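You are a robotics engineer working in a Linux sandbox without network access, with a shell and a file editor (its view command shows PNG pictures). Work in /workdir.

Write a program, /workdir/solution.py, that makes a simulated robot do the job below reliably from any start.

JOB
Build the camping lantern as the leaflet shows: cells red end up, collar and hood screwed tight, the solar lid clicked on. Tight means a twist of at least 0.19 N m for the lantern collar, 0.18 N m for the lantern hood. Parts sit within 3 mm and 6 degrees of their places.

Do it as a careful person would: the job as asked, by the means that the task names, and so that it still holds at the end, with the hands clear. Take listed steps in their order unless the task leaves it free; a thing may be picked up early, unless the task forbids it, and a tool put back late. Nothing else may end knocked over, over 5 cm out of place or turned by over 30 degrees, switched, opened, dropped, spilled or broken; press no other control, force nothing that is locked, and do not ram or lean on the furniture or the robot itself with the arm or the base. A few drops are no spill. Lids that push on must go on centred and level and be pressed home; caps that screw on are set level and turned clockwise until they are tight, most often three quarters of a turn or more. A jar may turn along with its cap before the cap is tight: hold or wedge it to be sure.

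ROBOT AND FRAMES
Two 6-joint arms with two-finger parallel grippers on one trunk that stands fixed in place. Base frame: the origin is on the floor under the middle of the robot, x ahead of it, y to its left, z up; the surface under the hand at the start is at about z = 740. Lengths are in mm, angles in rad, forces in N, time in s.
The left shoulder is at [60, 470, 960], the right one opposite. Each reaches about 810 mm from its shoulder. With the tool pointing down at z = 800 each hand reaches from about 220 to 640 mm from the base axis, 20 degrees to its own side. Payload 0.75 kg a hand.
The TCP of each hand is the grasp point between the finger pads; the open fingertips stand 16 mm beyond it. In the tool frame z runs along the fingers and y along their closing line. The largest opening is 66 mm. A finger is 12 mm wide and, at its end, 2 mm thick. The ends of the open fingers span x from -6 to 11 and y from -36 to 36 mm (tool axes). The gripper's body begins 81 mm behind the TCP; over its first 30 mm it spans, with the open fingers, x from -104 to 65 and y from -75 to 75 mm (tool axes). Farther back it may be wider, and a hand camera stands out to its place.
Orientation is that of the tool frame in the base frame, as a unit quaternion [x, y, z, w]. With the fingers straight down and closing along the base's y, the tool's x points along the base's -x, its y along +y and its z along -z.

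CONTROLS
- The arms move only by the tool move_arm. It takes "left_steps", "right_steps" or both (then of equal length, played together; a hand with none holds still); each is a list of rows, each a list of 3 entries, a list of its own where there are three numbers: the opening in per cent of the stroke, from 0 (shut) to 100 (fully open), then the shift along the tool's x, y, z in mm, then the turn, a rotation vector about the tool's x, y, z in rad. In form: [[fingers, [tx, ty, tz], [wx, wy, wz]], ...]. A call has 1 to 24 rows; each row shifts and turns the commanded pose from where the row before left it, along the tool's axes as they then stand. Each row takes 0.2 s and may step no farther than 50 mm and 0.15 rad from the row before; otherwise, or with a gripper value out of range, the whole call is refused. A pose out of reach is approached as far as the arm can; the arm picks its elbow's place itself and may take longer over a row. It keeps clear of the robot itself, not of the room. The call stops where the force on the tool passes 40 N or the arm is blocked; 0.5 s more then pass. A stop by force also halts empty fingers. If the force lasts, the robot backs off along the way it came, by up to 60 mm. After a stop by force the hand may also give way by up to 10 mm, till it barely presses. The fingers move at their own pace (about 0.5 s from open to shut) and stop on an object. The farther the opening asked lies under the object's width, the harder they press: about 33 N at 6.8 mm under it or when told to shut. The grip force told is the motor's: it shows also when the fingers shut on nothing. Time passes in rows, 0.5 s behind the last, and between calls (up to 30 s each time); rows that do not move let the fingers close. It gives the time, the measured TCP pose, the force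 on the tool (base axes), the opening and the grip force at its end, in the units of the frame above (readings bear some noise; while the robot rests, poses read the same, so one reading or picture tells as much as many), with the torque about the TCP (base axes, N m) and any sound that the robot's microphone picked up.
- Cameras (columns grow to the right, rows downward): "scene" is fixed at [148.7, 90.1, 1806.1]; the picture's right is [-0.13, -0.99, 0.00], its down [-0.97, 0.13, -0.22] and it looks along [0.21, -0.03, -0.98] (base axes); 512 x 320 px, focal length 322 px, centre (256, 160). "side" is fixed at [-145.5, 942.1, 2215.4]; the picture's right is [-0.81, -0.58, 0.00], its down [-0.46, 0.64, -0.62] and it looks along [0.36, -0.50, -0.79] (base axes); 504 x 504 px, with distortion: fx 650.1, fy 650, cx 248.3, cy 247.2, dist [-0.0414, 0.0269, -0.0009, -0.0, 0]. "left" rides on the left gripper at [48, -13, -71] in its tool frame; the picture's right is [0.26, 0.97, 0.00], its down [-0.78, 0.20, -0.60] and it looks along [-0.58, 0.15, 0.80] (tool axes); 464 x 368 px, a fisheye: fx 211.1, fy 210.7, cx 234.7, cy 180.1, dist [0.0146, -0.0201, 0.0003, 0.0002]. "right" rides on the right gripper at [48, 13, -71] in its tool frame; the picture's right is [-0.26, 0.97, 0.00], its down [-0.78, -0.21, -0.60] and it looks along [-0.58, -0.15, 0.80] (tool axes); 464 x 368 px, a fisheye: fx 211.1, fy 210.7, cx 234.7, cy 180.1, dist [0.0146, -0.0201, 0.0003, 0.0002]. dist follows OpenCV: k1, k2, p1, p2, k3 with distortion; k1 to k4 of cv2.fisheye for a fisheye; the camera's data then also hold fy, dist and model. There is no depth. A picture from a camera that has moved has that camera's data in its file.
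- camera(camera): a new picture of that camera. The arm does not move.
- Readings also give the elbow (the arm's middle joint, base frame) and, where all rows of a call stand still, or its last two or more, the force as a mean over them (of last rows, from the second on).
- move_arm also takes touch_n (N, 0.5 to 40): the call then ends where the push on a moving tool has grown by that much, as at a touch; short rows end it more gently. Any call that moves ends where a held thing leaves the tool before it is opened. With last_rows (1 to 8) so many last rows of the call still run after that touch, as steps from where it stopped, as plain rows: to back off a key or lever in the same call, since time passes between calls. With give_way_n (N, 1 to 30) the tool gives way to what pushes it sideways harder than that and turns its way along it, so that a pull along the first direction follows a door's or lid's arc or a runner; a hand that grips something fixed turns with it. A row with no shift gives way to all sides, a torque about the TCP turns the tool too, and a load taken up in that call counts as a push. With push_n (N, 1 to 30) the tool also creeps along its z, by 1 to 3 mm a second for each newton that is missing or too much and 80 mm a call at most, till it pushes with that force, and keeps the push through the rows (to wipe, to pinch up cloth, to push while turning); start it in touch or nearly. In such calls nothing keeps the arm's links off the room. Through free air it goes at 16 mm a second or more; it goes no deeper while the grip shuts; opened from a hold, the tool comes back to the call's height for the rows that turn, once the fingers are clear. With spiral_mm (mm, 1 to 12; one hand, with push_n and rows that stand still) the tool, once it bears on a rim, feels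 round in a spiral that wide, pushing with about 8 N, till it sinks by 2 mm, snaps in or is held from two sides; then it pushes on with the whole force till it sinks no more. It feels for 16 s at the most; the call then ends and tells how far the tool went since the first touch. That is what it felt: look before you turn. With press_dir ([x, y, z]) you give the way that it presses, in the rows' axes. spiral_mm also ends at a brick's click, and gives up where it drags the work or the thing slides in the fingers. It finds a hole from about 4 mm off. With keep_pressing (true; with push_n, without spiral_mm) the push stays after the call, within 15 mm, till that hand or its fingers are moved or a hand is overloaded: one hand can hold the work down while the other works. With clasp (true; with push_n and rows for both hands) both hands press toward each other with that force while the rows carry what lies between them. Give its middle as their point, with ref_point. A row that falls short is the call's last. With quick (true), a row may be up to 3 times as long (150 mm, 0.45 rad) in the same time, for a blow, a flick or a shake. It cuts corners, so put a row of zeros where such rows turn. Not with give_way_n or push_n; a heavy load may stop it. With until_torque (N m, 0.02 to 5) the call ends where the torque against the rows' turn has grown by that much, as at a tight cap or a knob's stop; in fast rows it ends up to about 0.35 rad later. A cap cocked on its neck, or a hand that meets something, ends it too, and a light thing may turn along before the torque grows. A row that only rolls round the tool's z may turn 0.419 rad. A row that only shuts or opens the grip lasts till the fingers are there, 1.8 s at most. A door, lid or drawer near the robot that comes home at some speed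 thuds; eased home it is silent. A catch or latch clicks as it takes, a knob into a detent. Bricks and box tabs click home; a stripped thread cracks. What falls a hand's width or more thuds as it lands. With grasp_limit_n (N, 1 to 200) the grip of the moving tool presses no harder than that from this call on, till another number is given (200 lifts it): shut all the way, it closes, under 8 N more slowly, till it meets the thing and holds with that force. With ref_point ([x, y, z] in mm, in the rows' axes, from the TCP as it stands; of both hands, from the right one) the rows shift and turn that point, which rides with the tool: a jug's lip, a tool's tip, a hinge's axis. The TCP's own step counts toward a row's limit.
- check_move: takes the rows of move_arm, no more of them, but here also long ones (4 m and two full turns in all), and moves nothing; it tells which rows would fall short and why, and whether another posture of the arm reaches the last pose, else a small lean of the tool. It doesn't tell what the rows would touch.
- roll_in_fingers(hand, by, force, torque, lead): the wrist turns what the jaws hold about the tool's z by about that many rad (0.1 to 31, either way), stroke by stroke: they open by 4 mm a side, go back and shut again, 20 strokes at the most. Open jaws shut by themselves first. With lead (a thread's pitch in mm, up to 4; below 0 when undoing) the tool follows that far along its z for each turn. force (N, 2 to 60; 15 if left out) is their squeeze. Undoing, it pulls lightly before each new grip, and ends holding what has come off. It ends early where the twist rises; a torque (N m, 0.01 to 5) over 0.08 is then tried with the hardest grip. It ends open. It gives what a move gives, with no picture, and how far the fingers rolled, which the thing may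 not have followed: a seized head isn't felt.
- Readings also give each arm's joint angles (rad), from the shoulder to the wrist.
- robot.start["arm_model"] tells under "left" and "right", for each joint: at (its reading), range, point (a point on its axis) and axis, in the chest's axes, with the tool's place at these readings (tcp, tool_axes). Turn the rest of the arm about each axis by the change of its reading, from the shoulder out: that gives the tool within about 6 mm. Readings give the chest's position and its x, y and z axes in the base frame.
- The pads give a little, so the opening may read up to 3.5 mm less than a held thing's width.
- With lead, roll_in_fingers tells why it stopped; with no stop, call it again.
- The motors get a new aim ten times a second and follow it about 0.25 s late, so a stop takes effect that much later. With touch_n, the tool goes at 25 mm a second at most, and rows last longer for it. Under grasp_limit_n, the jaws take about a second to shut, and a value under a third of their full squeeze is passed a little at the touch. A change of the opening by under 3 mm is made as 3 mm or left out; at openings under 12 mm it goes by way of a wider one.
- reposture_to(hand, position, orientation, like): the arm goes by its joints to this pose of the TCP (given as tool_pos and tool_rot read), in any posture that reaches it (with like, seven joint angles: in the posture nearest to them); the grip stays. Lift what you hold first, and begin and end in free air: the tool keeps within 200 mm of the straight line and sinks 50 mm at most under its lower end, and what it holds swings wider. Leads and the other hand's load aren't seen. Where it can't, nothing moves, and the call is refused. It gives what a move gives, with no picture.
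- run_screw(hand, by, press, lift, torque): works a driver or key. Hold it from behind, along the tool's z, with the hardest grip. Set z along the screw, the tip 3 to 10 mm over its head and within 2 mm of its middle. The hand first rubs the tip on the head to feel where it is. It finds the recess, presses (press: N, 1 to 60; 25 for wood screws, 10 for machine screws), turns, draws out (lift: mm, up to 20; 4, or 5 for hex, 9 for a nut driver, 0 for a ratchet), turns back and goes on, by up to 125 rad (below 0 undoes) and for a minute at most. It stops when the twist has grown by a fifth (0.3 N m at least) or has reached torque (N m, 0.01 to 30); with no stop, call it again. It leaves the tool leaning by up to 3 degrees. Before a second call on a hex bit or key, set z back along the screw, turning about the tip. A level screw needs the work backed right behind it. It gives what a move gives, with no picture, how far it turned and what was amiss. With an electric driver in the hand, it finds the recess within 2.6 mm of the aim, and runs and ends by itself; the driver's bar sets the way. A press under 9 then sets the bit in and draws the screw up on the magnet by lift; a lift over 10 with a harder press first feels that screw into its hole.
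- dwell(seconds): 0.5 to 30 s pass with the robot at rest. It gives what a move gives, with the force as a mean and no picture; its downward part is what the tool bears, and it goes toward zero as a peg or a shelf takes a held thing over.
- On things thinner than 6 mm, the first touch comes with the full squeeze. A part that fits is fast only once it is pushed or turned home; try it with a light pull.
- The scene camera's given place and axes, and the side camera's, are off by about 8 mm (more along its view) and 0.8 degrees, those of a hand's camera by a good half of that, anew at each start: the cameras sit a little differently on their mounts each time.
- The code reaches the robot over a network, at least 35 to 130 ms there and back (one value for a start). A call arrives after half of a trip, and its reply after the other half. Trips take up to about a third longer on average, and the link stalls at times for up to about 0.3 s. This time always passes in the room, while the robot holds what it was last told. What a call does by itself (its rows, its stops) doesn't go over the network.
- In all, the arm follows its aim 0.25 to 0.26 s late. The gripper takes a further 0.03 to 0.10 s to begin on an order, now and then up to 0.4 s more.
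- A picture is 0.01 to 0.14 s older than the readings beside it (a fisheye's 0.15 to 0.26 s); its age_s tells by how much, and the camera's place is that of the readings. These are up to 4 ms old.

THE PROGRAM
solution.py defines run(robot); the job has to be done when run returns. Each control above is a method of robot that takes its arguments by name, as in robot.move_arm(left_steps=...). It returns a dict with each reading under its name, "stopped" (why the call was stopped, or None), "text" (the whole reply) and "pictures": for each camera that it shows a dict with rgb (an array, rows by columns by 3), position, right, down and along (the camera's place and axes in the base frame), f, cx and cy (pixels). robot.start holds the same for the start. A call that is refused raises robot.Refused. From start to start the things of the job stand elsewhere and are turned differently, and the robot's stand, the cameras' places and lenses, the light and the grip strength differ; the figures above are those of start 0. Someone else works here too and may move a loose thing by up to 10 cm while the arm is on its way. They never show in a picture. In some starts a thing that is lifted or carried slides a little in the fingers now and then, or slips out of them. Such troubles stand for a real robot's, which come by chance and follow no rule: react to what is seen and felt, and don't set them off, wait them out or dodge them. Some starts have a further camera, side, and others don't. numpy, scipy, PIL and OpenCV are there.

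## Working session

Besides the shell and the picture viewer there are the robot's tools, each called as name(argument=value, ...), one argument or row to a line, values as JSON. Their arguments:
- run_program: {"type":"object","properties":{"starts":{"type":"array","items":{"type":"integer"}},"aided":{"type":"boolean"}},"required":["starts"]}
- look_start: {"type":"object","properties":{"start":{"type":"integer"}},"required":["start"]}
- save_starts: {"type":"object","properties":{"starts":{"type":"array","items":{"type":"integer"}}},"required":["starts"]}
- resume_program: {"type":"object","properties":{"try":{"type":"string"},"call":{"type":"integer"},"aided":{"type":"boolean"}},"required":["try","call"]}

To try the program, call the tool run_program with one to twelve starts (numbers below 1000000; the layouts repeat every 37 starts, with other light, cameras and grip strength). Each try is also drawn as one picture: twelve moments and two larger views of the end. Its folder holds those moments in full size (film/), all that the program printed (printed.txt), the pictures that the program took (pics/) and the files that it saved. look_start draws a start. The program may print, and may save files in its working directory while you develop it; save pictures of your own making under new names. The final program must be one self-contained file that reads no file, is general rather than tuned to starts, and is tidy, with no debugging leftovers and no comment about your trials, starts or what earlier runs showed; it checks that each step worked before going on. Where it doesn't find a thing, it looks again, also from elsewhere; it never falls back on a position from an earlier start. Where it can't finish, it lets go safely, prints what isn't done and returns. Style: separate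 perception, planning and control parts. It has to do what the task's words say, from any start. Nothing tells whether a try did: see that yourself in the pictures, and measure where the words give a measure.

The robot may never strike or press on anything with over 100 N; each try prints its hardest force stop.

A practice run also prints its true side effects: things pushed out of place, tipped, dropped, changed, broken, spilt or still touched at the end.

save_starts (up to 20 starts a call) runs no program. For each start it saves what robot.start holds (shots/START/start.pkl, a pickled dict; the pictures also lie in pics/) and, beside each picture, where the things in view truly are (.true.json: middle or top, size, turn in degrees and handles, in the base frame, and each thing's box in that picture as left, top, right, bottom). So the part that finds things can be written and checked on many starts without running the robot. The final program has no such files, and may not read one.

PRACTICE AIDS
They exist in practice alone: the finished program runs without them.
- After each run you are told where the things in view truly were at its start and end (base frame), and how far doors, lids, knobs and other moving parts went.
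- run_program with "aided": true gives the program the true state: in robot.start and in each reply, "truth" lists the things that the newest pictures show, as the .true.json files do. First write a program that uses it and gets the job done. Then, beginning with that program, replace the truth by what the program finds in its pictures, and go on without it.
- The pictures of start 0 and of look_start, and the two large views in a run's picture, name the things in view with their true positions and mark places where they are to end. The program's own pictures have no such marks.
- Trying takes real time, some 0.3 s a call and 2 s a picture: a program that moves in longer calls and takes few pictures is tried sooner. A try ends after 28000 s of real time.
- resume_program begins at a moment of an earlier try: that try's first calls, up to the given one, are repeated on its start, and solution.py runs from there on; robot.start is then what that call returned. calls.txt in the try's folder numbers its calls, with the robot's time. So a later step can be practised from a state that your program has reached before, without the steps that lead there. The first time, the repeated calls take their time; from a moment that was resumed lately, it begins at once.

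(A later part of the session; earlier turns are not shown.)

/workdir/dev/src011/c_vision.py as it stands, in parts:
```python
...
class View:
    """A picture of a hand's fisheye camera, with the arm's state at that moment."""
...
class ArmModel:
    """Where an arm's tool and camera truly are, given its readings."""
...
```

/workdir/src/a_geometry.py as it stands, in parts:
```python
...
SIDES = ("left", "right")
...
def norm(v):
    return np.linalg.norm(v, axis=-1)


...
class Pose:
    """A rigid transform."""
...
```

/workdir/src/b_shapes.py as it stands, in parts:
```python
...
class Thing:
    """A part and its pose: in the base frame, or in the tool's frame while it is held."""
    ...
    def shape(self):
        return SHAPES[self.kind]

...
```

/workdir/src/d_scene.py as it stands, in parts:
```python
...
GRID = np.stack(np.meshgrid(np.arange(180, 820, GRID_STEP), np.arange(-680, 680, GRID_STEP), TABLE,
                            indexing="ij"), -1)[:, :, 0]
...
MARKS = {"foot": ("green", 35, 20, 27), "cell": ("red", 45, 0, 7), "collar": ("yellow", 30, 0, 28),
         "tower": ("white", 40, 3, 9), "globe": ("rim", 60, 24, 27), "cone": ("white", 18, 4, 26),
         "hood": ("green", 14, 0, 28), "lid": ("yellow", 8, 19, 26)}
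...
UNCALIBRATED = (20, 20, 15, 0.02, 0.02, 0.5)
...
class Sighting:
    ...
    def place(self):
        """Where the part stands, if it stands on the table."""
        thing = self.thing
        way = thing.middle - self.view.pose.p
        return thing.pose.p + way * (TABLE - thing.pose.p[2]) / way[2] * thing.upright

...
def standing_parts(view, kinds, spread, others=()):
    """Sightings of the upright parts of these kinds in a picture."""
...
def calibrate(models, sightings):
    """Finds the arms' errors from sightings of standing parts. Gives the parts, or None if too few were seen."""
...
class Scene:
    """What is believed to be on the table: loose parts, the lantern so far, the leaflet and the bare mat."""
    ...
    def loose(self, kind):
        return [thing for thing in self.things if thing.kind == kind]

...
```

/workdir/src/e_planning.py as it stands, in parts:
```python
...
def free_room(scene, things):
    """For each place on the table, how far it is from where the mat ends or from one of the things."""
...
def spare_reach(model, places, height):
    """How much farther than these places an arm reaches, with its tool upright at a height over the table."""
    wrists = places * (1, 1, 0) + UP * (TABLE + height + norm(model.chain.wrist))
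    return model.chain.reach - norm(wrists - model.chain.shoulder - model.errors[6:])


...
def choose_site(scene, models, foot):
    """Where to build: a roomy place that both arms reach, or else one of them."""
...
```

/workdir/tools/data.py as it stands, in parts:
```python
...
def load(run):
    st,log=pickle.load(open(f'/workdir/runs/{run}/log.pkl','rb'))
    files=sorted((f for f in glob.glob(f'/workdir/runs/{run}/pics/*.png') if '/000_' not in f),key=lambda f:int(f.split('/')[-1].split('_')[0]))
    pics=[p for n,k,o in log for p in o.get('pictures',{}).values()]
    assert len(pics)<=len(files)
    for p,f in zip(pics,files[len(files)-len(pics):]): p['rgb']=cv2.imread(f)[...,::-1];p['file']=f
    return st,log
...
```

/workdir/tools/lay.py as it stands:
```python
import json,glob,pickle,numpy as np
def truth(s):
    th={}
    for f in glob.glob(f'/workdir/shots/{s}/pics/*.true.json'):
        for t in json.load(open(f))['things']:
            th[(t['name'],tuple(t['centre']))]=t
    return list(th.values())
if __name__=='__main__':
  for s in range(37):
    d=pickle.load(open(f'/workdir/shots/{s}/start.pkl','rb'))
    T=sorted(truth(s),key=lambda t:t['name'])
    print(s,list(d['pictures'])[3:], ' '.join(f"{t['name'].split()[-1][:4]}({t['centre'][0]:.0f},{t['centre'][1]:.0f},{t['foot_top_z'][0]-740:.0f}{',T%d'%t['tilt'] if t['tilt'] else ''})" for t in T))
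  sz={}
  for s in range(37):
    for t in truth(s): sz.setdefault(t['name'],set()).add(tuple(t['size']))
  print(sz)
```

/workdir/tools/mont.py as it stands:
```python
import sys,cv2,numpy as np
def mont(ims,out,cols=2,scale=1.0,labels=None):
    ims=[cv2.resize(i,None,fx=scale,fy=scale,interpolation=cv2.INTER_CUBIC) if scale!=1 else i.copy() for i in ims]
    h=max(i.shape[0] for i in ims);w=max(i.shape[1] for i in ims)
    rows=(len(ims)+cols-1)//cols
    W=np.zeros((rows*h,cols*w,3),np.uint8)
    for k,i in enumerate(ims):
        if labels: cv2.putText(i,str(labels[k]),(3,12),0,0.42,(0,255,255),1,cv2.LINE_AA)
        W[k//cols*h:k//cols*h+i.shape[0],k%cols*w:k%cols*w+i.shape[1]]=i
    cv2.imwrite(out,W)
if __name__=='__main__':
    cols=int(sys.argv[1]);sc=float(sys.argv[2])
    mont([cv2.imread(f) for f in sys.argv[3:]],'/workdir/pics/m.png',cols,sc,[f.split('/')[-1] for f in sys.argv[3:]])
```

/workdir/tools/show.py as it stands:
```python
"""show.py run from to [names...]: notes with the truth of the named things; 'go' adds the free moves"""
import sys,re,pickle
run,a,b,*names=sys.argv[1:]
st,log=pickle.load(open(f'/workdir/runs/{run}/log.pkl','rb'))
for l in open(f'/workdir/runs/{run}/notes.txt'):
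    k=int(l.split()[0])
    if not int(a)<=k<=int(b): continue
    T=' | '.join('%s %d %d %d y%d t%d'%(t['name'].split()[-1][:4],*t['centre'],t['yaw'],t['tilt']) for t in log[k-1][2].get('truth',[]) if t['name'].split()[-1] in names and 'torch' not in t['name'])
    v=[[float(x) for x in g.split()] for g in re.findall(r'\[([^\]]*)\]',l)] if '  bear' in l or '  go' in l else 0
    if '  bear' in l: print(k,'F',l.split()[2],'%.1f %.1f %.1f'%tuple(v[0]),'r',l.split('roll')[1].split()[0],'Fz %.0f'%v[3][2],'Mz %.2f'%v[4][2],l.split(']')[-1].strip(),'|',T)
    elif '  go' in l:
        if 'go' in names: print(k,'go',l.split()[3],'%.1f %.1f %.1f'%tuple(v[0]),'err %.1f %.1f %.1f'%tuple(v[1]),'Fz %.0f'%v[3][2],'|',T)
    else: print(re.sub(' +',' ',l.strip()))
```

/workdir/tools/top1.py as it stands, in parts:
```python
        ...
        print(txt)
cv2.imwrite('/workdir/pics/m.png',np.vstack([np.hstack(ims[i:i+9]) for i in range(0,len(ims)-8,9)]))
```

```bash
cd /workdir && f(){ python3 tools/show.py $1 0 2000 | grep -v " F " | awk -v a="TAKE $2" -v b="TOP $2" '$0~a{p=1} p{print} p&&$0~b{exit}' | cut -c1-130; }; grep -c "PECK collar" runs/012*/notes.txt | grep -v ":[01]$";  grep -c "PECK tower" runs/012*/notes.txt | grep -v ":[01]$"; f 012_start23 collar; f 012_start70 tower;  f 012_start70 globe | awk '/PECK/{n++; if(n>4&&n<19) next} {print}'
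```

```text
runs/012_start0/notes.txt:4
runs/012_start16/notes.txt:4
runs/012_start17/notes.txt:3
runs/012_start23/notes.txt:3
runs/012_start26/notes.txt:3
runs/012_start49/notes.txt:2
runs/012_start70/notes.txt:3
runs/012_start0/notes.txt:4
runs/012_start16/notes.txt:2
runs/012_start23/notes.txt:2
runs/012_start61/notes.txt:2
runs/012_start70/notes.txt:8
258 TAKE collar left [511.26 33.82 740.08] [ 0. -0. 1.] -44.03 16.0 1.85
261 locate collar 0.98 0.98 [ 0.19 -0.33 -0.02]
270 gap collar 56.7 [ 0.63 -0.03 -0.32]
273 inhand 0.8 122 [-0.46 0.03 0.07 -0.01 -1.19 0.44] [ 9.82 0.04 33.41]
273 SET collar [580. 360. 740.] [ 0. -0. 1.] [ 0.22 -0.13 -0.97]
276 inhand 0.2 128 [ 0.93 0.25 -1.17 -0.07 3.24 -0.09] [10.76 0.29 32.25]
278 rest [-0.55 -0.22 11.39] [-7.2 1. 6.8]
281 TAKE collar left [579.45 359.68 740. ] [ 0. -0. 1.] -11.99 0.0 0.01
284 locate collar 0.99 0.99 [-0.54 0.19 -0.18]
296 gap collar 56.5 [-0.07 0.02 0.12]
299 inhand 0.85 104 [ 0.12 0.01 0.51 -0.19 -0.51 -0.16] [ 0. 0.01 34.63]
302 inhand 0.76 104 [ 0.08 0.07 -0.05 -0.04 -0.01 -0.04] [ 0.08 0.08 34.58]
302 lantern 0.61 172 [-0.07 0.48 0.2 0. 0. -0.06] [429.24 130.03 740.01]
314 PECK collar [0. 0.] [ 0.86 -0.68 40.65] [-1.6 0.8 5.9]
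323 PECK collar [-0.2 0.2] [ 0.2 -0.87 39.91] [-1.1 -0.6 5.9]
334 PECK collar [-0.2 0.4] [-0.03 0.12 35.43] [-1.5 0.4 6. ]
355 lantern 0.83 132 [-0.5 1.24 0.31 0. 0. -0.01] [428.74 131.27 740.32]
355 TOP collar 0.98 90 [ 0.54 -0.41 32.76] 33.08
413 TAKE tower left [338.72 36.87 740.19] [-0. 0. 1.] 244.1 28.0 5.54
416 locate tower 0.87 0.98 [-0.21 -0.24 0.08]
431 gap tower 17.1 [-0.32 0.25 0.06]
434 inhand 0.96 45 [-0.2 0.11 -1.14 -0.17 0.23 0.31] [17.35 0.07 28.89]
434 SET tower [324. 124. 740.] [ 0. -0. 1.] [ 0.03 -0.47 -0.88]
437 inhand 0.93 46 [ 0.05 -0.26 -0.08 0.09 0.04 -0.5 ] [17.4 -0.19 28.81]
443 rest [1.11 0.41 1.25] [-2.7 7.4 11.5]
446 TAKE tower left [325.33 124.45 740. ] [ 0. -0. 1.] 332.1 0.0 0.05
449 locate tower 0.96 0.98 [ 2.34 -0.11 0.14]
467 gap tower 17.1 [-0.13 -0.05 0.21]
470 inhand 0.7 37 [ 0.16 -0.02 -1.23 -0. 0.38 0.05] [ 2. -0.03 31.99]
473 inhand 0.86 37 [ 0.38 -0.16 1.47 -0.02 0.3 -0.03] [ 2.38 -0.19 33.46]
473 lantern 1.0 72 [-0.36 0.27 0.27 -0. 0. -0. ] [302.87 -6.6 740.1 ]
479 PECK tower [0. 0.] [ -0.42 0.68 138.02] [-2.2 3.5 5.9]
488 PECK tower [ 0.2 -0.2] [ -0.01 -0.73 125.84] [-0.3 -2. 5.7]
496 PECK tower [0.4 0.2] [ 0.78 -0.73 125.77] [-1. -0.1 6.2]
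500 PECK tower [0.4 0.4] [ 0.25 -0.35 126.02] [-1.6 0.3 4.4]
506 PECK tower [0.6 0.6] [ 0.35 -0.5 126. ] [-0.5 -1.4 8.2]
511 PECK tower [0.6 0.8] [ 1.16 -0.99 125.78] [-0.1 -2.5 9. ]
516 PECK tower [0.6 0.8] [ 1.15 -0.76 125.93] [-1.3 -1.8 5.8]
536 PECK tower [0.4 0.8] [ 0.86 0.29 68.36] [ 1.3 -2.1 9.8]
542 lantern 0.76 175 [ 1.45 0.66 -0.03 -0. -0. -0.93] [304.32 -5.94 740.07]
542 TOP tower 0.7 53 [ 0.53 -0.12 67.46] 67.53
543 TAKE globe right [ 324.35 -140.54 740.16] [-0. -0. 1.] 51.27 0.0 0.0
546 locate globe 1.0 1.0 [0.08 0.11 0.26]
553 gap globe 52.1 [ 1.03 -0.37 1.41]
556 inhand 1.0 52 [ 0.37 0.03 -0.48 -0.06 0.24 0.04] [ 3.57 -0. 56.93]
559 inhand 1.0 52 [-0.03 -0.05 -0.1 0.05 -0.03 -0.04] [ 3.54 -0.05 56.83]
559 lantern 0.93 102 [-0.14 -1.14 0.12 0. 0. -1.04] [304.18 -7.08 740.19]
578 PECK globe [0. 0.] [-0.23 0.48 67.69] [0.6 2.3 7.6]
587 PECK globe [ 0.2 -0.4] [-0.22 -0.12 67.78] [-2.1 -1.6 7.2]
593 PECK globe [ 0.6 -0.2] [ 0.09 0.3 67.61] [0.2 2.1 9.5]
598 PECK globe [ 0.6 -0.6] [-0.07 -0.31 67.71] [-2.3 -3.1 5.7]
727 PECK globe [0.2 2.2] [ 0.48 1.26 67.63] [-1.1 -4.6 5.1]
738 PECK globe [-2.2 -0.2] [-1.11 0.14 67.79] [ 0.6 -2.4 4.7]
738 SETBACK the globe doesn't go on
742 inhand 0.94 54 [ 0.39 -0.06 5.63 0.11 0.47 -0.14] [ 3.93 -0.11 62.46]
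742 lantern 0.9 97 [ 0.72 -0.14 -0.05 0. -0. -0.13] [304.9 -7.22 740.14]
767 PECK globe [0. 0.] [-0.25 0.95 62.21] [-0.1 0.6 11. ]
773 lantern 0.77 194 [ 0.35 0.28 0.15 -0. 0. -0.52] [305.25 -6.94 740.29]
773 TOP globe 1.0 72 [ 0.19 0.04 61.22] 61.51
```

```bash
cd /workdir && for s in 0 16 17 26 49 70; do grep "PECK collar" runs/012_start$s/notes.txt | sed 's/  */ /g' | cut -c1-60 | tr '\n' ' '; echo; done; python3 tools/show.py 012_start23 303 334 go foot collar | cut -c1-140
```

```text
319 PECK collar [0. 0.] [ 0.43 -1.67 41.53] [-0.5 1.5 5.7] 322 PECK collar [0. 0.] [ 0.67 -1.23 41.33] [-0.2 0.1 7.2] 332 PECK collar [0. 0.2] [ 0.95 -0.87 41.64] [-0.1 -2.4 7.1] 340 PECK collar [-0.2 0.2] [-0.52 -0.08 36.45] [-1.5 2.9 4.9 
342 PECK collar [0. 0.] [ 0.15 -0.71 40.38] [0. 0.1 5.5] 348 PECK collar [0. 0.2] [ 0.56 -0.88 40.3 ] [-0.2 0.8 5.7] 357 PECK collar [-0.2 0.4] [ 1.1 -0.98 39.74] [0.9 1.1 6.1] 364 PECK collar [-0.2 0.4] [ 0.05 0.27 35.23] [-1.3 1.1 8.7] 
293 PECK collar [0. 0.] [ 0.16 -0.87 40.13] [-2.3 3.9 5.8] 298 PECK collar [0. 0.2] [ 0.1 -0.75 40.05] [-1.6 0.9 5.1] 303 PECK collar [0. 0.4] [ 0.31 -0.2 35.18] [-2.6 4. 5.3] 
426 PECK collar [0. 0.] [ 1.01 0.56 41.03] [-0.7 -0.9 5.3] 434 PECK collar [-0.2 0. ] [ 0.12 1.21 40.82] [0.7 0.8 4.3] 446 PECK collar [-0.2 -0.2] [ 0.58 -0.31 35.59] [ 0.2 -3. 5. 
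439 PECK collar [0. 0.] [ 2.62 1.38 38.9 ] [ 0.4 -1.6 5.5] 445 PECK collar [0. 0.] [ 1.16 1.21 36.89] [-0.5 -1.8 6.7] 
325 PECK collar [0. 0.] [ 0.9 1.01 40.87] [-1.4 -5. 7.6] 331 PECK collar [ 0. -0.2] [ 1.78 1.62 40.24] [0.8 2.3 6.7] 341 PECK collar [ 0. -0.2] [-0.4 -0.08 36.63] [-1.8 -4.6 5.6 
303 go 2 429.1 131.0 833.1 err -0.3 0.5 -0.9 Fz 1 | foot 428 129 760 y30 t0 | coll 427 130 852 y-25 t1
304 go 1 430.0 130.1 829.8 err 0.9 0.4 0.5 Fz 2 | foot 428 129 760 y30 t0 | coll 428 130 848 y-25 t1
305 go 1 429.5 130.9 825.6 err 0.0 0.6 0.2 Fz 0 | foot 428 129 760 y30 t0 | coll 427 130 844 y-25 t1
306 go 1 429.5 130.4 821.5 err 0.3 0.3 0.1 Fz 1 | foot 428 129 760 y30 t0 | coll 427 130 840 y-25 t1
307 go 1 429.2 131.1 818.3 err -0.3 0.6 0.7 Fz 0 | foot 428 129 760 y30 t0 | coll 427 130 837 y-25 t1
308 go 1 428.7 131.5 815.2 err -1.0 0.6 -1.8 Fz -1 | foot 428 129 760 y30 t0 | coll 427 131 834 y-25 t1
309 go 1 429.7 131.1 816.2 err 0.0 0.9 -0.8 Fz -2 | foot 428 129 760 y30 t0 | coll 427 130 835 y-25 t1
310 go 1 429.2 130.8 816.4 err -0.1 0.4 -0.7 Fz -2 | foot 428 129 760 y30 t0 | coll 427 130 835 y-25 t1
311 go 1 429.1 130.9 816.4 err -0.2 0.4 -0.7 Fz -2 | foot 428 129 760 y30 t0 | coll 427 130 835 y-25 t1
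312 go 1 429.1 130.8 816.5 err -0.2 0.3 -0.6 Fz -1 | foot 428 129 760 y30 t0 | coll 427 130 835 y-25 t1
313 go 1 429.8 129.8 815.6 err 1.0 0.1 1.4 Fz 1 | foot 428 129 760 y30 t0 | coll 428 129 834 y-25 t1
314 go 1 429.8 129.9 815.2 err 0.9 0.1 3.3 Fz 6 | foot 428 129 760 y30 t0 | coll 428 129 834 y-25 t1
314 PECK collar [0. 0.] [ 0.86 -0.68 40.65] [-1.6 0.8 5.9]
315 go 1 427.9 131.8 816.1 err -1.5 0.2 -1.7 Fz -3 | foot 428 129 760 y30 t0 | coll 426 131 834 y-25 t0
316 go 1 429.6 130.1 818.5 err 0.9 0.1 0.8 Fz -2 | foot 428 129 760 y30 t0 | coll 427 129 837 y-25 t1
317 go 1 429.4 130.3 817.8 err 0.6 0.2 0.1 Fz 0 | foot 428 129 760 y30 t0 | coll 427 130 836 y-25 t1
318 go 1 428.6 131.3 817.8 err -0.7 0.3 0.0 Fz 0 | foot 428 129 760 y30 t0 | coll 426 130 836 y-25 t1
319 go 1 428.9 130.5 817.8 err 0.1 -0.1 0.0 Fz -1 | foot 428 129 760 y30 t0 | coll 427 130 836 y-25 t1
320 go 1 429.8 129.6 817.4 err 1.4 -0.1 1.5 Fz 2 | foot 428 129 760 y30 t0 | coll 428 129 836 y-25 t1
321 go 1 428.7 130.2 815.0 err 0.2 -0.4 1.0 Fz 3 | foot 428 129 760 y30 t0 | coll 427 129 833 y-25 t1
322 go 1 428.8 130.2 814.8 err 0.2 -0.4 2.7 Fz 4 | foot 428 129 760 y30 t0 | coll 427 129 833 y-25 t1
323 go 1 429.1 129.7 814.5 err 0.8 -0.5 4.2 Fz 6 | foot 428 129 760 y30 t0 | coll 427 129 833 y-25 t1
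323 PECK collar [-0.2 0.2] [ 0.2 -0.87 39.91] [-1.1 -0.6 5.9]
324 go 1 428.9 130.4 815.8 err 0.3 -0.2 -1.2 Fz -2 | foot 428 130 760 y30 t0 | coll 427 129 834 y-25 t1
325 go 1 429.1 130.3 816.4 err 0.6 -0.2 -0.6 Fz -2 | foot 428 130 760 y30 t0 | coll 427 129 835 y-25 t1
326 go 1 428.4 130.2 816.9 err 0.1 -0.7 -0.1 Fz -2 | foot 428 130 760 y30 t0 | coll 427 129 835 y-25 t1
327 go 1 428.2 130.4 817.3 err -0.2 -0.7 0.3 Fz -2 | foot 428 130 760 y30 t0 | coll 426 129 836 y-25 t1
328 go 1 428.1 131.5 816.2 err -1.0 0.0 -0.8 Fz -1 | foot 428 130 760 y30 t0 | coll 426 130 835 y-25 t1
329 go 1 428.9 131.1 817.8 err -0.1 0.3 0.8 Fz -0 | foot 428 130 760 y30 t0 | coll 427 130 836 y-25 t1
330 go 1 428.4 129.9 816.0 err 0.3 -1.0 0.3 Fz 0 | foot 428 130 760 y30 t0 | coll 427 129 834 y-25 t0
331 go 1 428.5 130.1 814.6 err 0.3 -0.7 1.0 Fz 2 | foot 428 130 760 y30 t0 | coll 427 129 833 y-25 t1
332 go 1 428.6 130.1 812.1 err 0.3 -0.7 0.5 Fz 1 | foot 428 130 760 y30 t0 | coll 427 129 830 y-25 t1
333 go 1 428.9 130.7 810.2 err 0.2 -0.0 0.7 Fz 4 | foot 427 130 760 y30 t1 | coll 427 130 829 y-25 t1
334 go 1 429.0 130.7 810.0 err 0.2 -0.0 2.4 Fz 6 | foot 427 130 760 y30 t0 | coll 427 130 829 y-25 t1
334 PECK collar [-0.2 0.4] [-0.03 0.12 35.43] [-1.5 0.4 6. ]
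```

```bash
cd /workdir/tools && cat >> data.py <<'E'
def scene_of(run):
    """(scene, models) just after the survey"""
    st,log=load(run);S=pickle.load(open(f'/workdir/runs/{run}/snap.pkl','rb'));M={};V=[]
    for side in SIDES:
        mine=[s for s in S if s['side']==side];m=M[side]=ArmModel(st,side);m.mount=Pose(*mine[-1]['mount']);m.errors=mine[-1]['errors']
        V+=[View(log[s['k']-1][2]['pictures'][side],m,s['q'],s['gap']) for s in mine[4:17]]
    if not all(m.errors.any() for m in M.values()):
        for m in M.values(): m.errors=np.zeros(9)
        for v in V: v.place()
        calibrate(list(M.values()),[s for v in V for s in standing_parts(v,MARKS,UNCALIBRATED)])
    things=[Thing(t[0],Pose(t[1],t[2])) for t in next(s for s in S if s['things'])['things']]
    return Scene(V,things),list(M.values())
E
cat > mkscene.py <<'E'
from data import *
for run in sys.argv[1:]: pickle.dump(scene_of(run),open(f'/workdir/runs/{run}/scene.pkl','wb'))
E
(python3 mkscene.py 012_start{0,31,23,34,4,16} & python3 mkscene.py 012_start{28,61,49,70,26,17}; wait)
cat > map1.py <<'E'
from data import *
ims=[]
for run in sys.argv[1:]:
    sc,M=pickle.load(open(f'/workdir/runs/{run}/scene.pkl','rb'))
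    site=choose_site(sc,M,sc.loose('foot')[0])
    room=free_room(sc,sc.things)
    im=np.dstack([sc.bare*80,np.clip(room*4,0,255),(np.min([spare_reach(m,GRID,120) for m in M],0)>15)*120+(np.min([spare_reach(m,GRID,205) for m in M],0)>8)*100]).astype(np.uint8)
    i,j=np.unravel_index(norm(GRID-site).argmin(),GRID.shape[:2]);cv2.circle(im,(int(j),int(i)),7,(255,255,255),1)
    im=cv2.resize(im[:130,30:-30][::-1,::-1],None,fx=1.5,fy=1.5);cv2.putText(im,run[4:],(0,12),0,.45,(255,255,255));ims.append(im)
    print(run,site,[round(float(spare_reach(m,site,205))) for m in M],[m.errors[6:].round() for m in M],M[0].chain.reach)
cv2.imwrite('/workdir/pics/m.png',np.vstack([np.hstack(ims[i:i+3]) for i in range(0,len(ims)-2,3)]))
E
python3 map1.py 012_start{0,31,23,34,4,16,28,61,49,70,26,17}
```

```text
012_start0 [336.   0. 740.] [14, 14] [array([-1.,  2.,  4.]), array([ 1., -2.,  2.])] 589.9251576163249
012_start31 [ 480. -200.  740.] [-222, 56] [array([1., 2., 4.]), array([-1., -2.,  2.])] 589.842835945878
012_start23 [432. 128. 740.] [53, -137] [array([ 0., -1.,  2.]), array([-0.,  1.,  1.])] 589.7787791344142
012_start34 [ 436. -148.  740.] [-155, 60] [array([3., 0., 3.]), array([-3., -0.,  2.])] 589.8452241768057
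012_start4 [376. -40. 740.] [-37, 26] [array([ 0., -1.,  2.]), array([-0.,  1., -0.])] 589.79727057537
012_start16 [324.  60. 740.] [69, -29] [array([-0., -1.,  0.]), array([0., 1., 3.])] 589.8829302576464
012_start28 [336.   0. 740.] [16, 15] [array([ 1., -1.,  0.]), array([-1.,  1.,  0.])] 589.9260898885216
012_start61 [260.   8. 740.] [52, 41] [array([-2.,  0., -1.]), array([ 2., -0.,  1.])] 589.9091398287196
012_start49 [ 344. -148.  740.] [-114, 119] [array([4., 2., 4.]), array([-4., -2.,  3.])] 589.9658655897852
012_start70 [304. -12. 740.] [19, 40] [array([-1., -0.,  2.]), array([1., 0., 2.])] 589.9044663241675
012_start26 [380. -92. 740.] [-81, 60] [array([ 3., -0.,  1.]), array([-3.,  0.,  2.])] 589.8388214815511
012_start17 [320.  12. 740.] [33, 13] [array([ 1., -2., -2.]), array([-1.,  2.,  0.])] 589.8740119100396
```

View /workdir/pics/m.png

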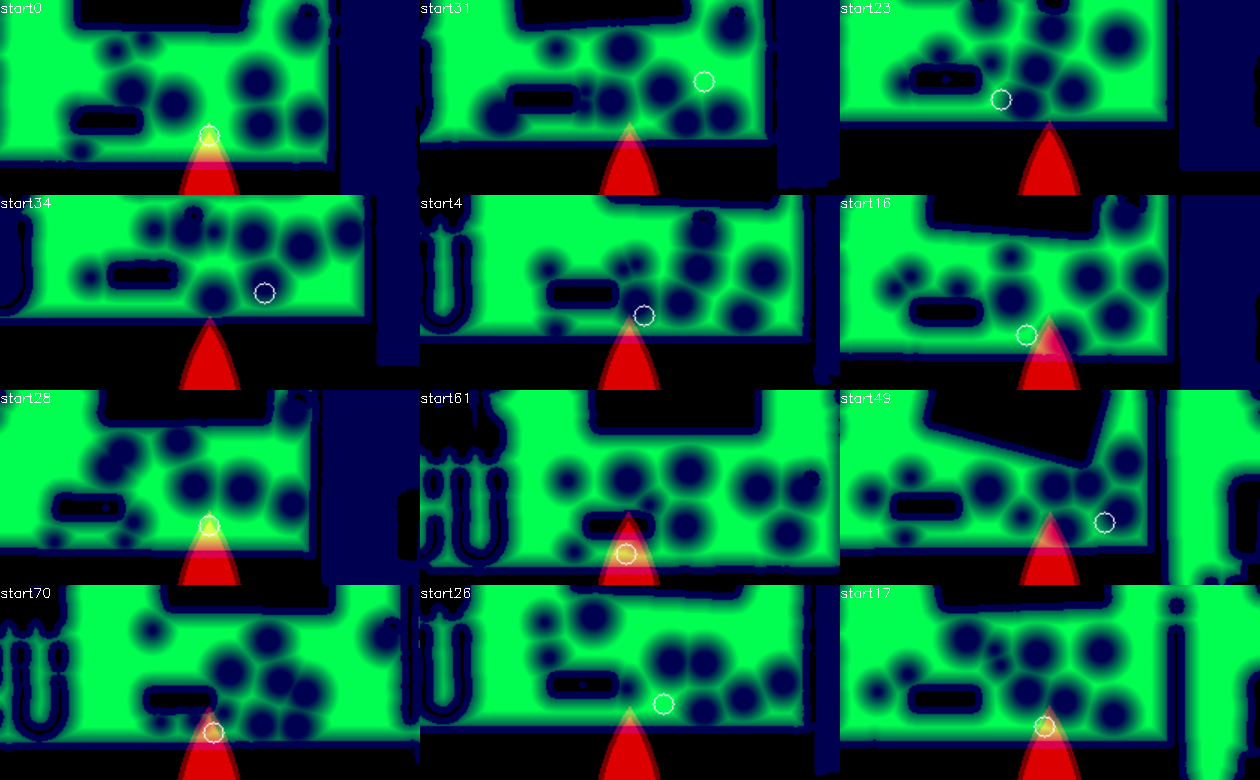

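```bash
cd /workdir/tools && cat > events.py <<'E'
"""events.py runprefix...: true moves of things away from the hands, slides in the fingers, tilts"""
import sys,glob,pickle,numpy as np
from scipy.spatial.transform import Rotation
N=np.linalg.norm
for pre in sys.argv[1:]:
  for f in sorted(glob.glob(f'/workdir/runs/{pre}*/log.pkl')):
    st,log=pickle.load(open(f,'rb'));prev=None;out=[]
    for k,(n,kw,o) in enumerate(log,1):
        if n=='camera' or 'truth' not in o: continue
        T=[(t['name'].split()[-1],np.array(t['centre']),t['tilt']) for t in o['truth'] if 'torch' not in t['name'] and 'plug' not in t['name'] and 'leaf' not in t['name']]
        H={s:(np.array(o[s+'_tool_pos']),Rotation.from_quat(o[s+'_tool_rot']).as_matrix(),o[s+'_finger_force'],o[s+'_finger_gap']) for s in('left','right')}
        if prev:
            for name,c,tilt in prev[0]:
                same=[t for t in T if t[0]==name]
                if len(same)!=sum(t[0]==name for t in prev[0]): continue
                now=min(same,key=lambda t:N(t[1]-c))
                s=min(H,key=lambda s:N(prev[1][s][0]-c));p0,R0,f0,g0=prev[1][s];p1,R1,f1,g1=H[s]
                if N(p0-c)>150 and N(now[1]-c)>4: out.append('%d t=%.0f MOVED %s %.0f (hand %.0f)'%(k,o['time_s'],name,N(now[1]-c),N(p0-c)))
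                near=min(prev[0],key=lambda t:N(t[1]-p0-R0[:,2]*10))
                if f0>15 and g0>8 and near[1] is c and kw.get(s+'_steps',[[0]])[-1][0]==0:
                    e=p1+R1@R0.T@(c-p0);now=min(same,key=lambda t:N(t[1]-e))
                    if abs((now[1]-e)[2])>3.5 or g1<g0-5: out.append('%d t=%.0f SLID %s %s z%d tilt %d gap %.0f'%(k,o['time_s'],name,(now[1]-e).round(),c[2],now[2],g1))
        prev=T,H
    if out: print(f.split('/')[-2],*out[:8],sep='\n   ')
E
python3 events.py 011 012
```

```text
011_start35
   621 t=741 SLID hood [11.  2. -7.] z770 tilt 1 gap 56
012_start0
   220 t=316 SLID cell [-0.  2. -4.] z784 tilt 0 gap 13
012_start17
   482 t=621 SLID cone [-6.  1.  4.] z772 tilt 1 gap 51
012_start23
   274 t=357 SLID collar [ -1.   1. -12.] z815 tilt 4 gap 56
   496 t=617 SLID globe [-7.  0. -5.] z915 tilt 3 gap 52
012_start28
   48 t=67 MOVED collar 52 (hand 161)
012_start31
   327 t=458 SLID cell [ 3. -3.  4.] z771 tilt 12 gap 12
012_start70
   99 t=135 MOVED collar 72 (hand 294)
   564 t=682 SLID globe [-0.  0. -5.] z902 tilt 1 gap 52
```

```bash
cd /workdir/tools && cat > tight.py <<'E'
"""tight.py prefix: for each cap, net Mz against the true relative turn before its end"""
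import sys,glob,pickle,re,numpy as np
for pre in sys.argv[1:]:
  for f in sorted(glob.glob(f'/workdir/runs/{pre}*/log.pkl')):
    st,log=pickle.load(open(f,'rb'));kind=None;D={}
    for l in open(f.replace('log.pkl','notes.txt')):
        w=l.split();k=int(w[0])
        if w[1]=='gap': kind=w[2]
        if w[1]=='bear' and float(w[2])>0 and kind in('collar','hood'):
            v=[[float(x) for x in g.split()] for g in re.findall(r'\[([^\]]*)\]',l)]
            y={t['name'].split()[-1]:t['yaw'] for t in log[k-1][2].get('truth',[])}
            base='foot' if kind=='collar' else 'collar'
            D.setdefault(kind,[]).append((y[kind]-y[base] if kind in y and base in y else np.nan,v[4][2],float(w[2]),float(l.split(']')[-1]),y.get('foot',0)))
    for kind,d in D.items():
        d=np.array(d);free=np.median(d[:10,1])
        if np.isnan(d[:,0]).all(): print(f.split('/')[-2],kind,len(d),'free %.2f'%free,'last',(d[-4:,1]-free).round(2),'F',d[-1,2],'gapmin',d[:,3].min());continue
        d=d[~np.isnan(d[:,0])];a=-np.degrees(np.unwrap(np.radians(d[:,0])));a-=a[0]-22
        k=np.flatnonzero(np.convolve(d[:,1]-free,np.ones(3)/3,'same')<.19);k=k[k<len(d)-1][-1]
        print(f.split('/')[-2][4:],'%-6s'%kind,'total %.0f'%a[-1],'free %.2f'%free,'last',(d[-3:,1]-free).round(2),'F',d[-1,2],'deg past .19: %.0f'%(a[-1]-a[k]),'gapmin',d[:,3].min())
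E
python3 tight.py 011 012; python3 show.py 012_start31 503 560 foot collar | grep " F " | cut -c1-120
```

```text
start13 collar total 716 free 0.10 last [0.21 0.27 0.3 ] F 13.0 deg past .19: 6 gapmin 55.6
start13 hood   total 1492 free 0.08 last [0.26 0.3  0.32] F 19.0 deg past .19: 42 gapmin 56.1
504 F 10.0 481.8 -198.5 807.4 r -2.24 Fz 14 Mz 0.06 56.3 | foot 477 -202 760 y-127 t0 | coll 477 -202 824 y6 t0
505 F 10.0 481.8 -198.8 807.0 r -1.85 Fz 15 Mz 0.09 56.3 | foot 477 -202 760 y-128 t0 | coll 477 -202 824 y-16 t0
506 F 10.0 481.5 -198.9 806.8 r -1.46 Fz 14 Mz 0.08 56.3 | foot 477 -202 760 y-128 t0 | coll 477 -202 824 y-38 t0
507 F 10.0 481.1 -198.7 806.4 r -1.07 Fz 16 Mz 0.04 56.3 | foot 477 -202 760 y-128 t0 | coll 477 -201 823 y-61 t0
508 F 10.0 480.7 -196.3 806.1 r -0.68 Fz 13 Mz 0.22 56.3 | foot 478 -199 760 y-134 t0 | coll 478 -199 823 y-83 t0
509 F 10.0 480.5 -196.1 805.6 r -0.31 Fz 14 Mz 0.44 56.0 | foot 478 -199 760 y-139 t0 | coll 478 -199 823 y-103 t0
510 F 0 480.3 -196.0 805.5 r -0.30 Fz -2 Mz -0.01 56.0 | foot 478 -199 760 y-140 t0 | coll 478 -199 823 y-104 t0
516 F 0 480.7 -197.2 915.4 r 0.03 Fz 0 Mz 0.04 66.1 | foot 480 -199 760 y-139 t0 | coll 480 -199 823 y-103 t0
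529 F 11.5 484.4 -194.6 807.0 r -2.56 Fz 14 Mz 0.40 56.5 | foot 480 -199 760 y-143 t0 | coll 480 -199 823 y-107 t0
530 F 0 484.3 -194.3 806.9 r -2.55 Fz 1 Mz 0.01 56.5 | foot 480 -199 760 y-143 t0 | coll 480 -199 823 y-107 t0
536 F 0 485.1 -194.6 915.9 r 0.03 Fz 0 Mz 0.07 66.1 | foot 480 -199 760 y-143 t0 | coll 480 -199 823 y-107 t0
551 F 11.5 485.6 -194.1 807.2 r -2.56 Fz 12 Mz 0.15 56.8 | foot 481 -198 760 y-147 t0 | coll 481 -198 823 y-111 t0
552 F 13.0 485.8 -194.1 806.4 r -2.48 Fz 13 Mz 0.36 56.5 | foot 481 -198 760 y-149 t0 | coll 481 -198 823 y-113 t0
553 F 14.5 484.9 -194.0 804.9 r -2.40 Fz 15 Mz 0.46 56.0 | foot 481 -198 760 y-150 t0 | coll 481 -198 823 y-114 t0
554 F 0 484.8 -193.8 805.0 r -2.39 Fz -0 Mz -0.01 56.0 | foot 481 -198 760 y-151 t0 | coll 481 -198 823 y-115 t0
560 F 0 485.6 -194.1 912.1 r 0.02 Fz 0 Mz -0.03 66.1 | foot 482 -197 760 y-151 t0 | coll 482 -197 823 y-115 t0Traceback (most recent call last):
  File "/workdir/tools/tight.py", line 11, in <module>
    y={t['name'].split()[-1]:t['yaw'] for t in log[k-1][2].get('truth',[])}
                             ~^^^^^^^
KeyError: 'yaw'
```

```bash
cd /workdir/tools && sed -i "s/t\['yaw'\] for t/t.get('yaw') for t/" tight.py && python3 tight.py 011 012
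```

```text
start13 collar total 716 free 0.10 last [0.21 0.27 0.3 ] F 13.0 deg past .19: 6 gapmin 55.6
start13 hood   total 1492 free 0.08 last [0.26 0.3  0.32] F 19.0 deg past .19: 42 gapmin 56.1
start35 collar total 719 free 0.09 last [0.1  0.24 0.35] F 17.5 deg past .19: 3 gapmin 55.8
start35 hood   total 1481 free 0.07 last [0.25 0.29 0.29] F 19.0 deg past .19: 16 gapmin 55.4
start7 collar total 722 free 0.10 last [0.1  0.27 0.38] F 11.5 deg past .19: 16 gapmin 55.7
start7 hood   total 1500 free 0.08 last [0.21 0.31 0.32] F 16.0 deg past .19: 13 gapmin 55.7
start0 collar total 721 free 0.11 last [0.13 0.29 0.28] F 11.5 deg past .19: 17 gapmin 55.6
start0 hood   total 1483 free 0.08 last [0.26 0.26 0.31] F 19.0 deg past .19: 25 gapmin 56.3
start16 collar total 713 free 0.10 last [0.05 0.28 0.3 ] F 11.5 deg past .19: 24 gapmin 55.4
start17 collar total 715 free 0.07 last [-0.01  0.28  0.3 ] F 11.5 deg past .19: 25 gapmin 56.5
start17 hood   total 1494 free 0.06 last [0.22 0.29 0.29] F 19.0 deg past .19: 41 gapmin 56.0
start23 collar total 720 free 0.08 last [0.25 0.29 0.52] F 19.0 deg past .19: 14 gapmin 55.6
start26 collar total 719 free 0.10 last [0.26 0.29 0.3 ] F 14.5 deg past .19: 8 gapmin 55.9
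start28 collar total 715 free 0.08 last [0.24 0.27 0.34] F 13.0 deg past .19: 8 gapmin 55.7
start28 hood   total 1481 free 0.06 last [0.27 0.29 0.31] F 19.0 deg past .19: 23 gapmin 56.6
start31 collar total 720 free 0.08 last [0.32 0.36 0.22] F 11.5 deg past .19: 15 gapmin 56.0
start49 collar total 722 free 0.09 last [0.02 0.04 0.4 ] F 10.0 deg past .19: 12 gapmin 55.9
start49 hood   total 1493 free 0.08 last [0.25 0.31 0.27] F 19.0 deg past .19: 39 gapmin 56.3
start61 collar total 717 free 0.08 last [0.18 0.32 0.31] F 14.5 deg past .19: 7 gapmin 55.8
start61 hood   total 1492 free 0.06 last [0.07 0.31 0.26] F 11.5 deg past .19: 4 gapmin 55.2
start70 collar total 714 free 0.08 last [0.   0.26 0.32] F 11.5 deg past .19: 24 gapmin 55.9
start70 hood   total 1499 free 0.08 last [0.26 0.3  0.32] F 16.0 deg past .19: 30 gapmin 56.2
```

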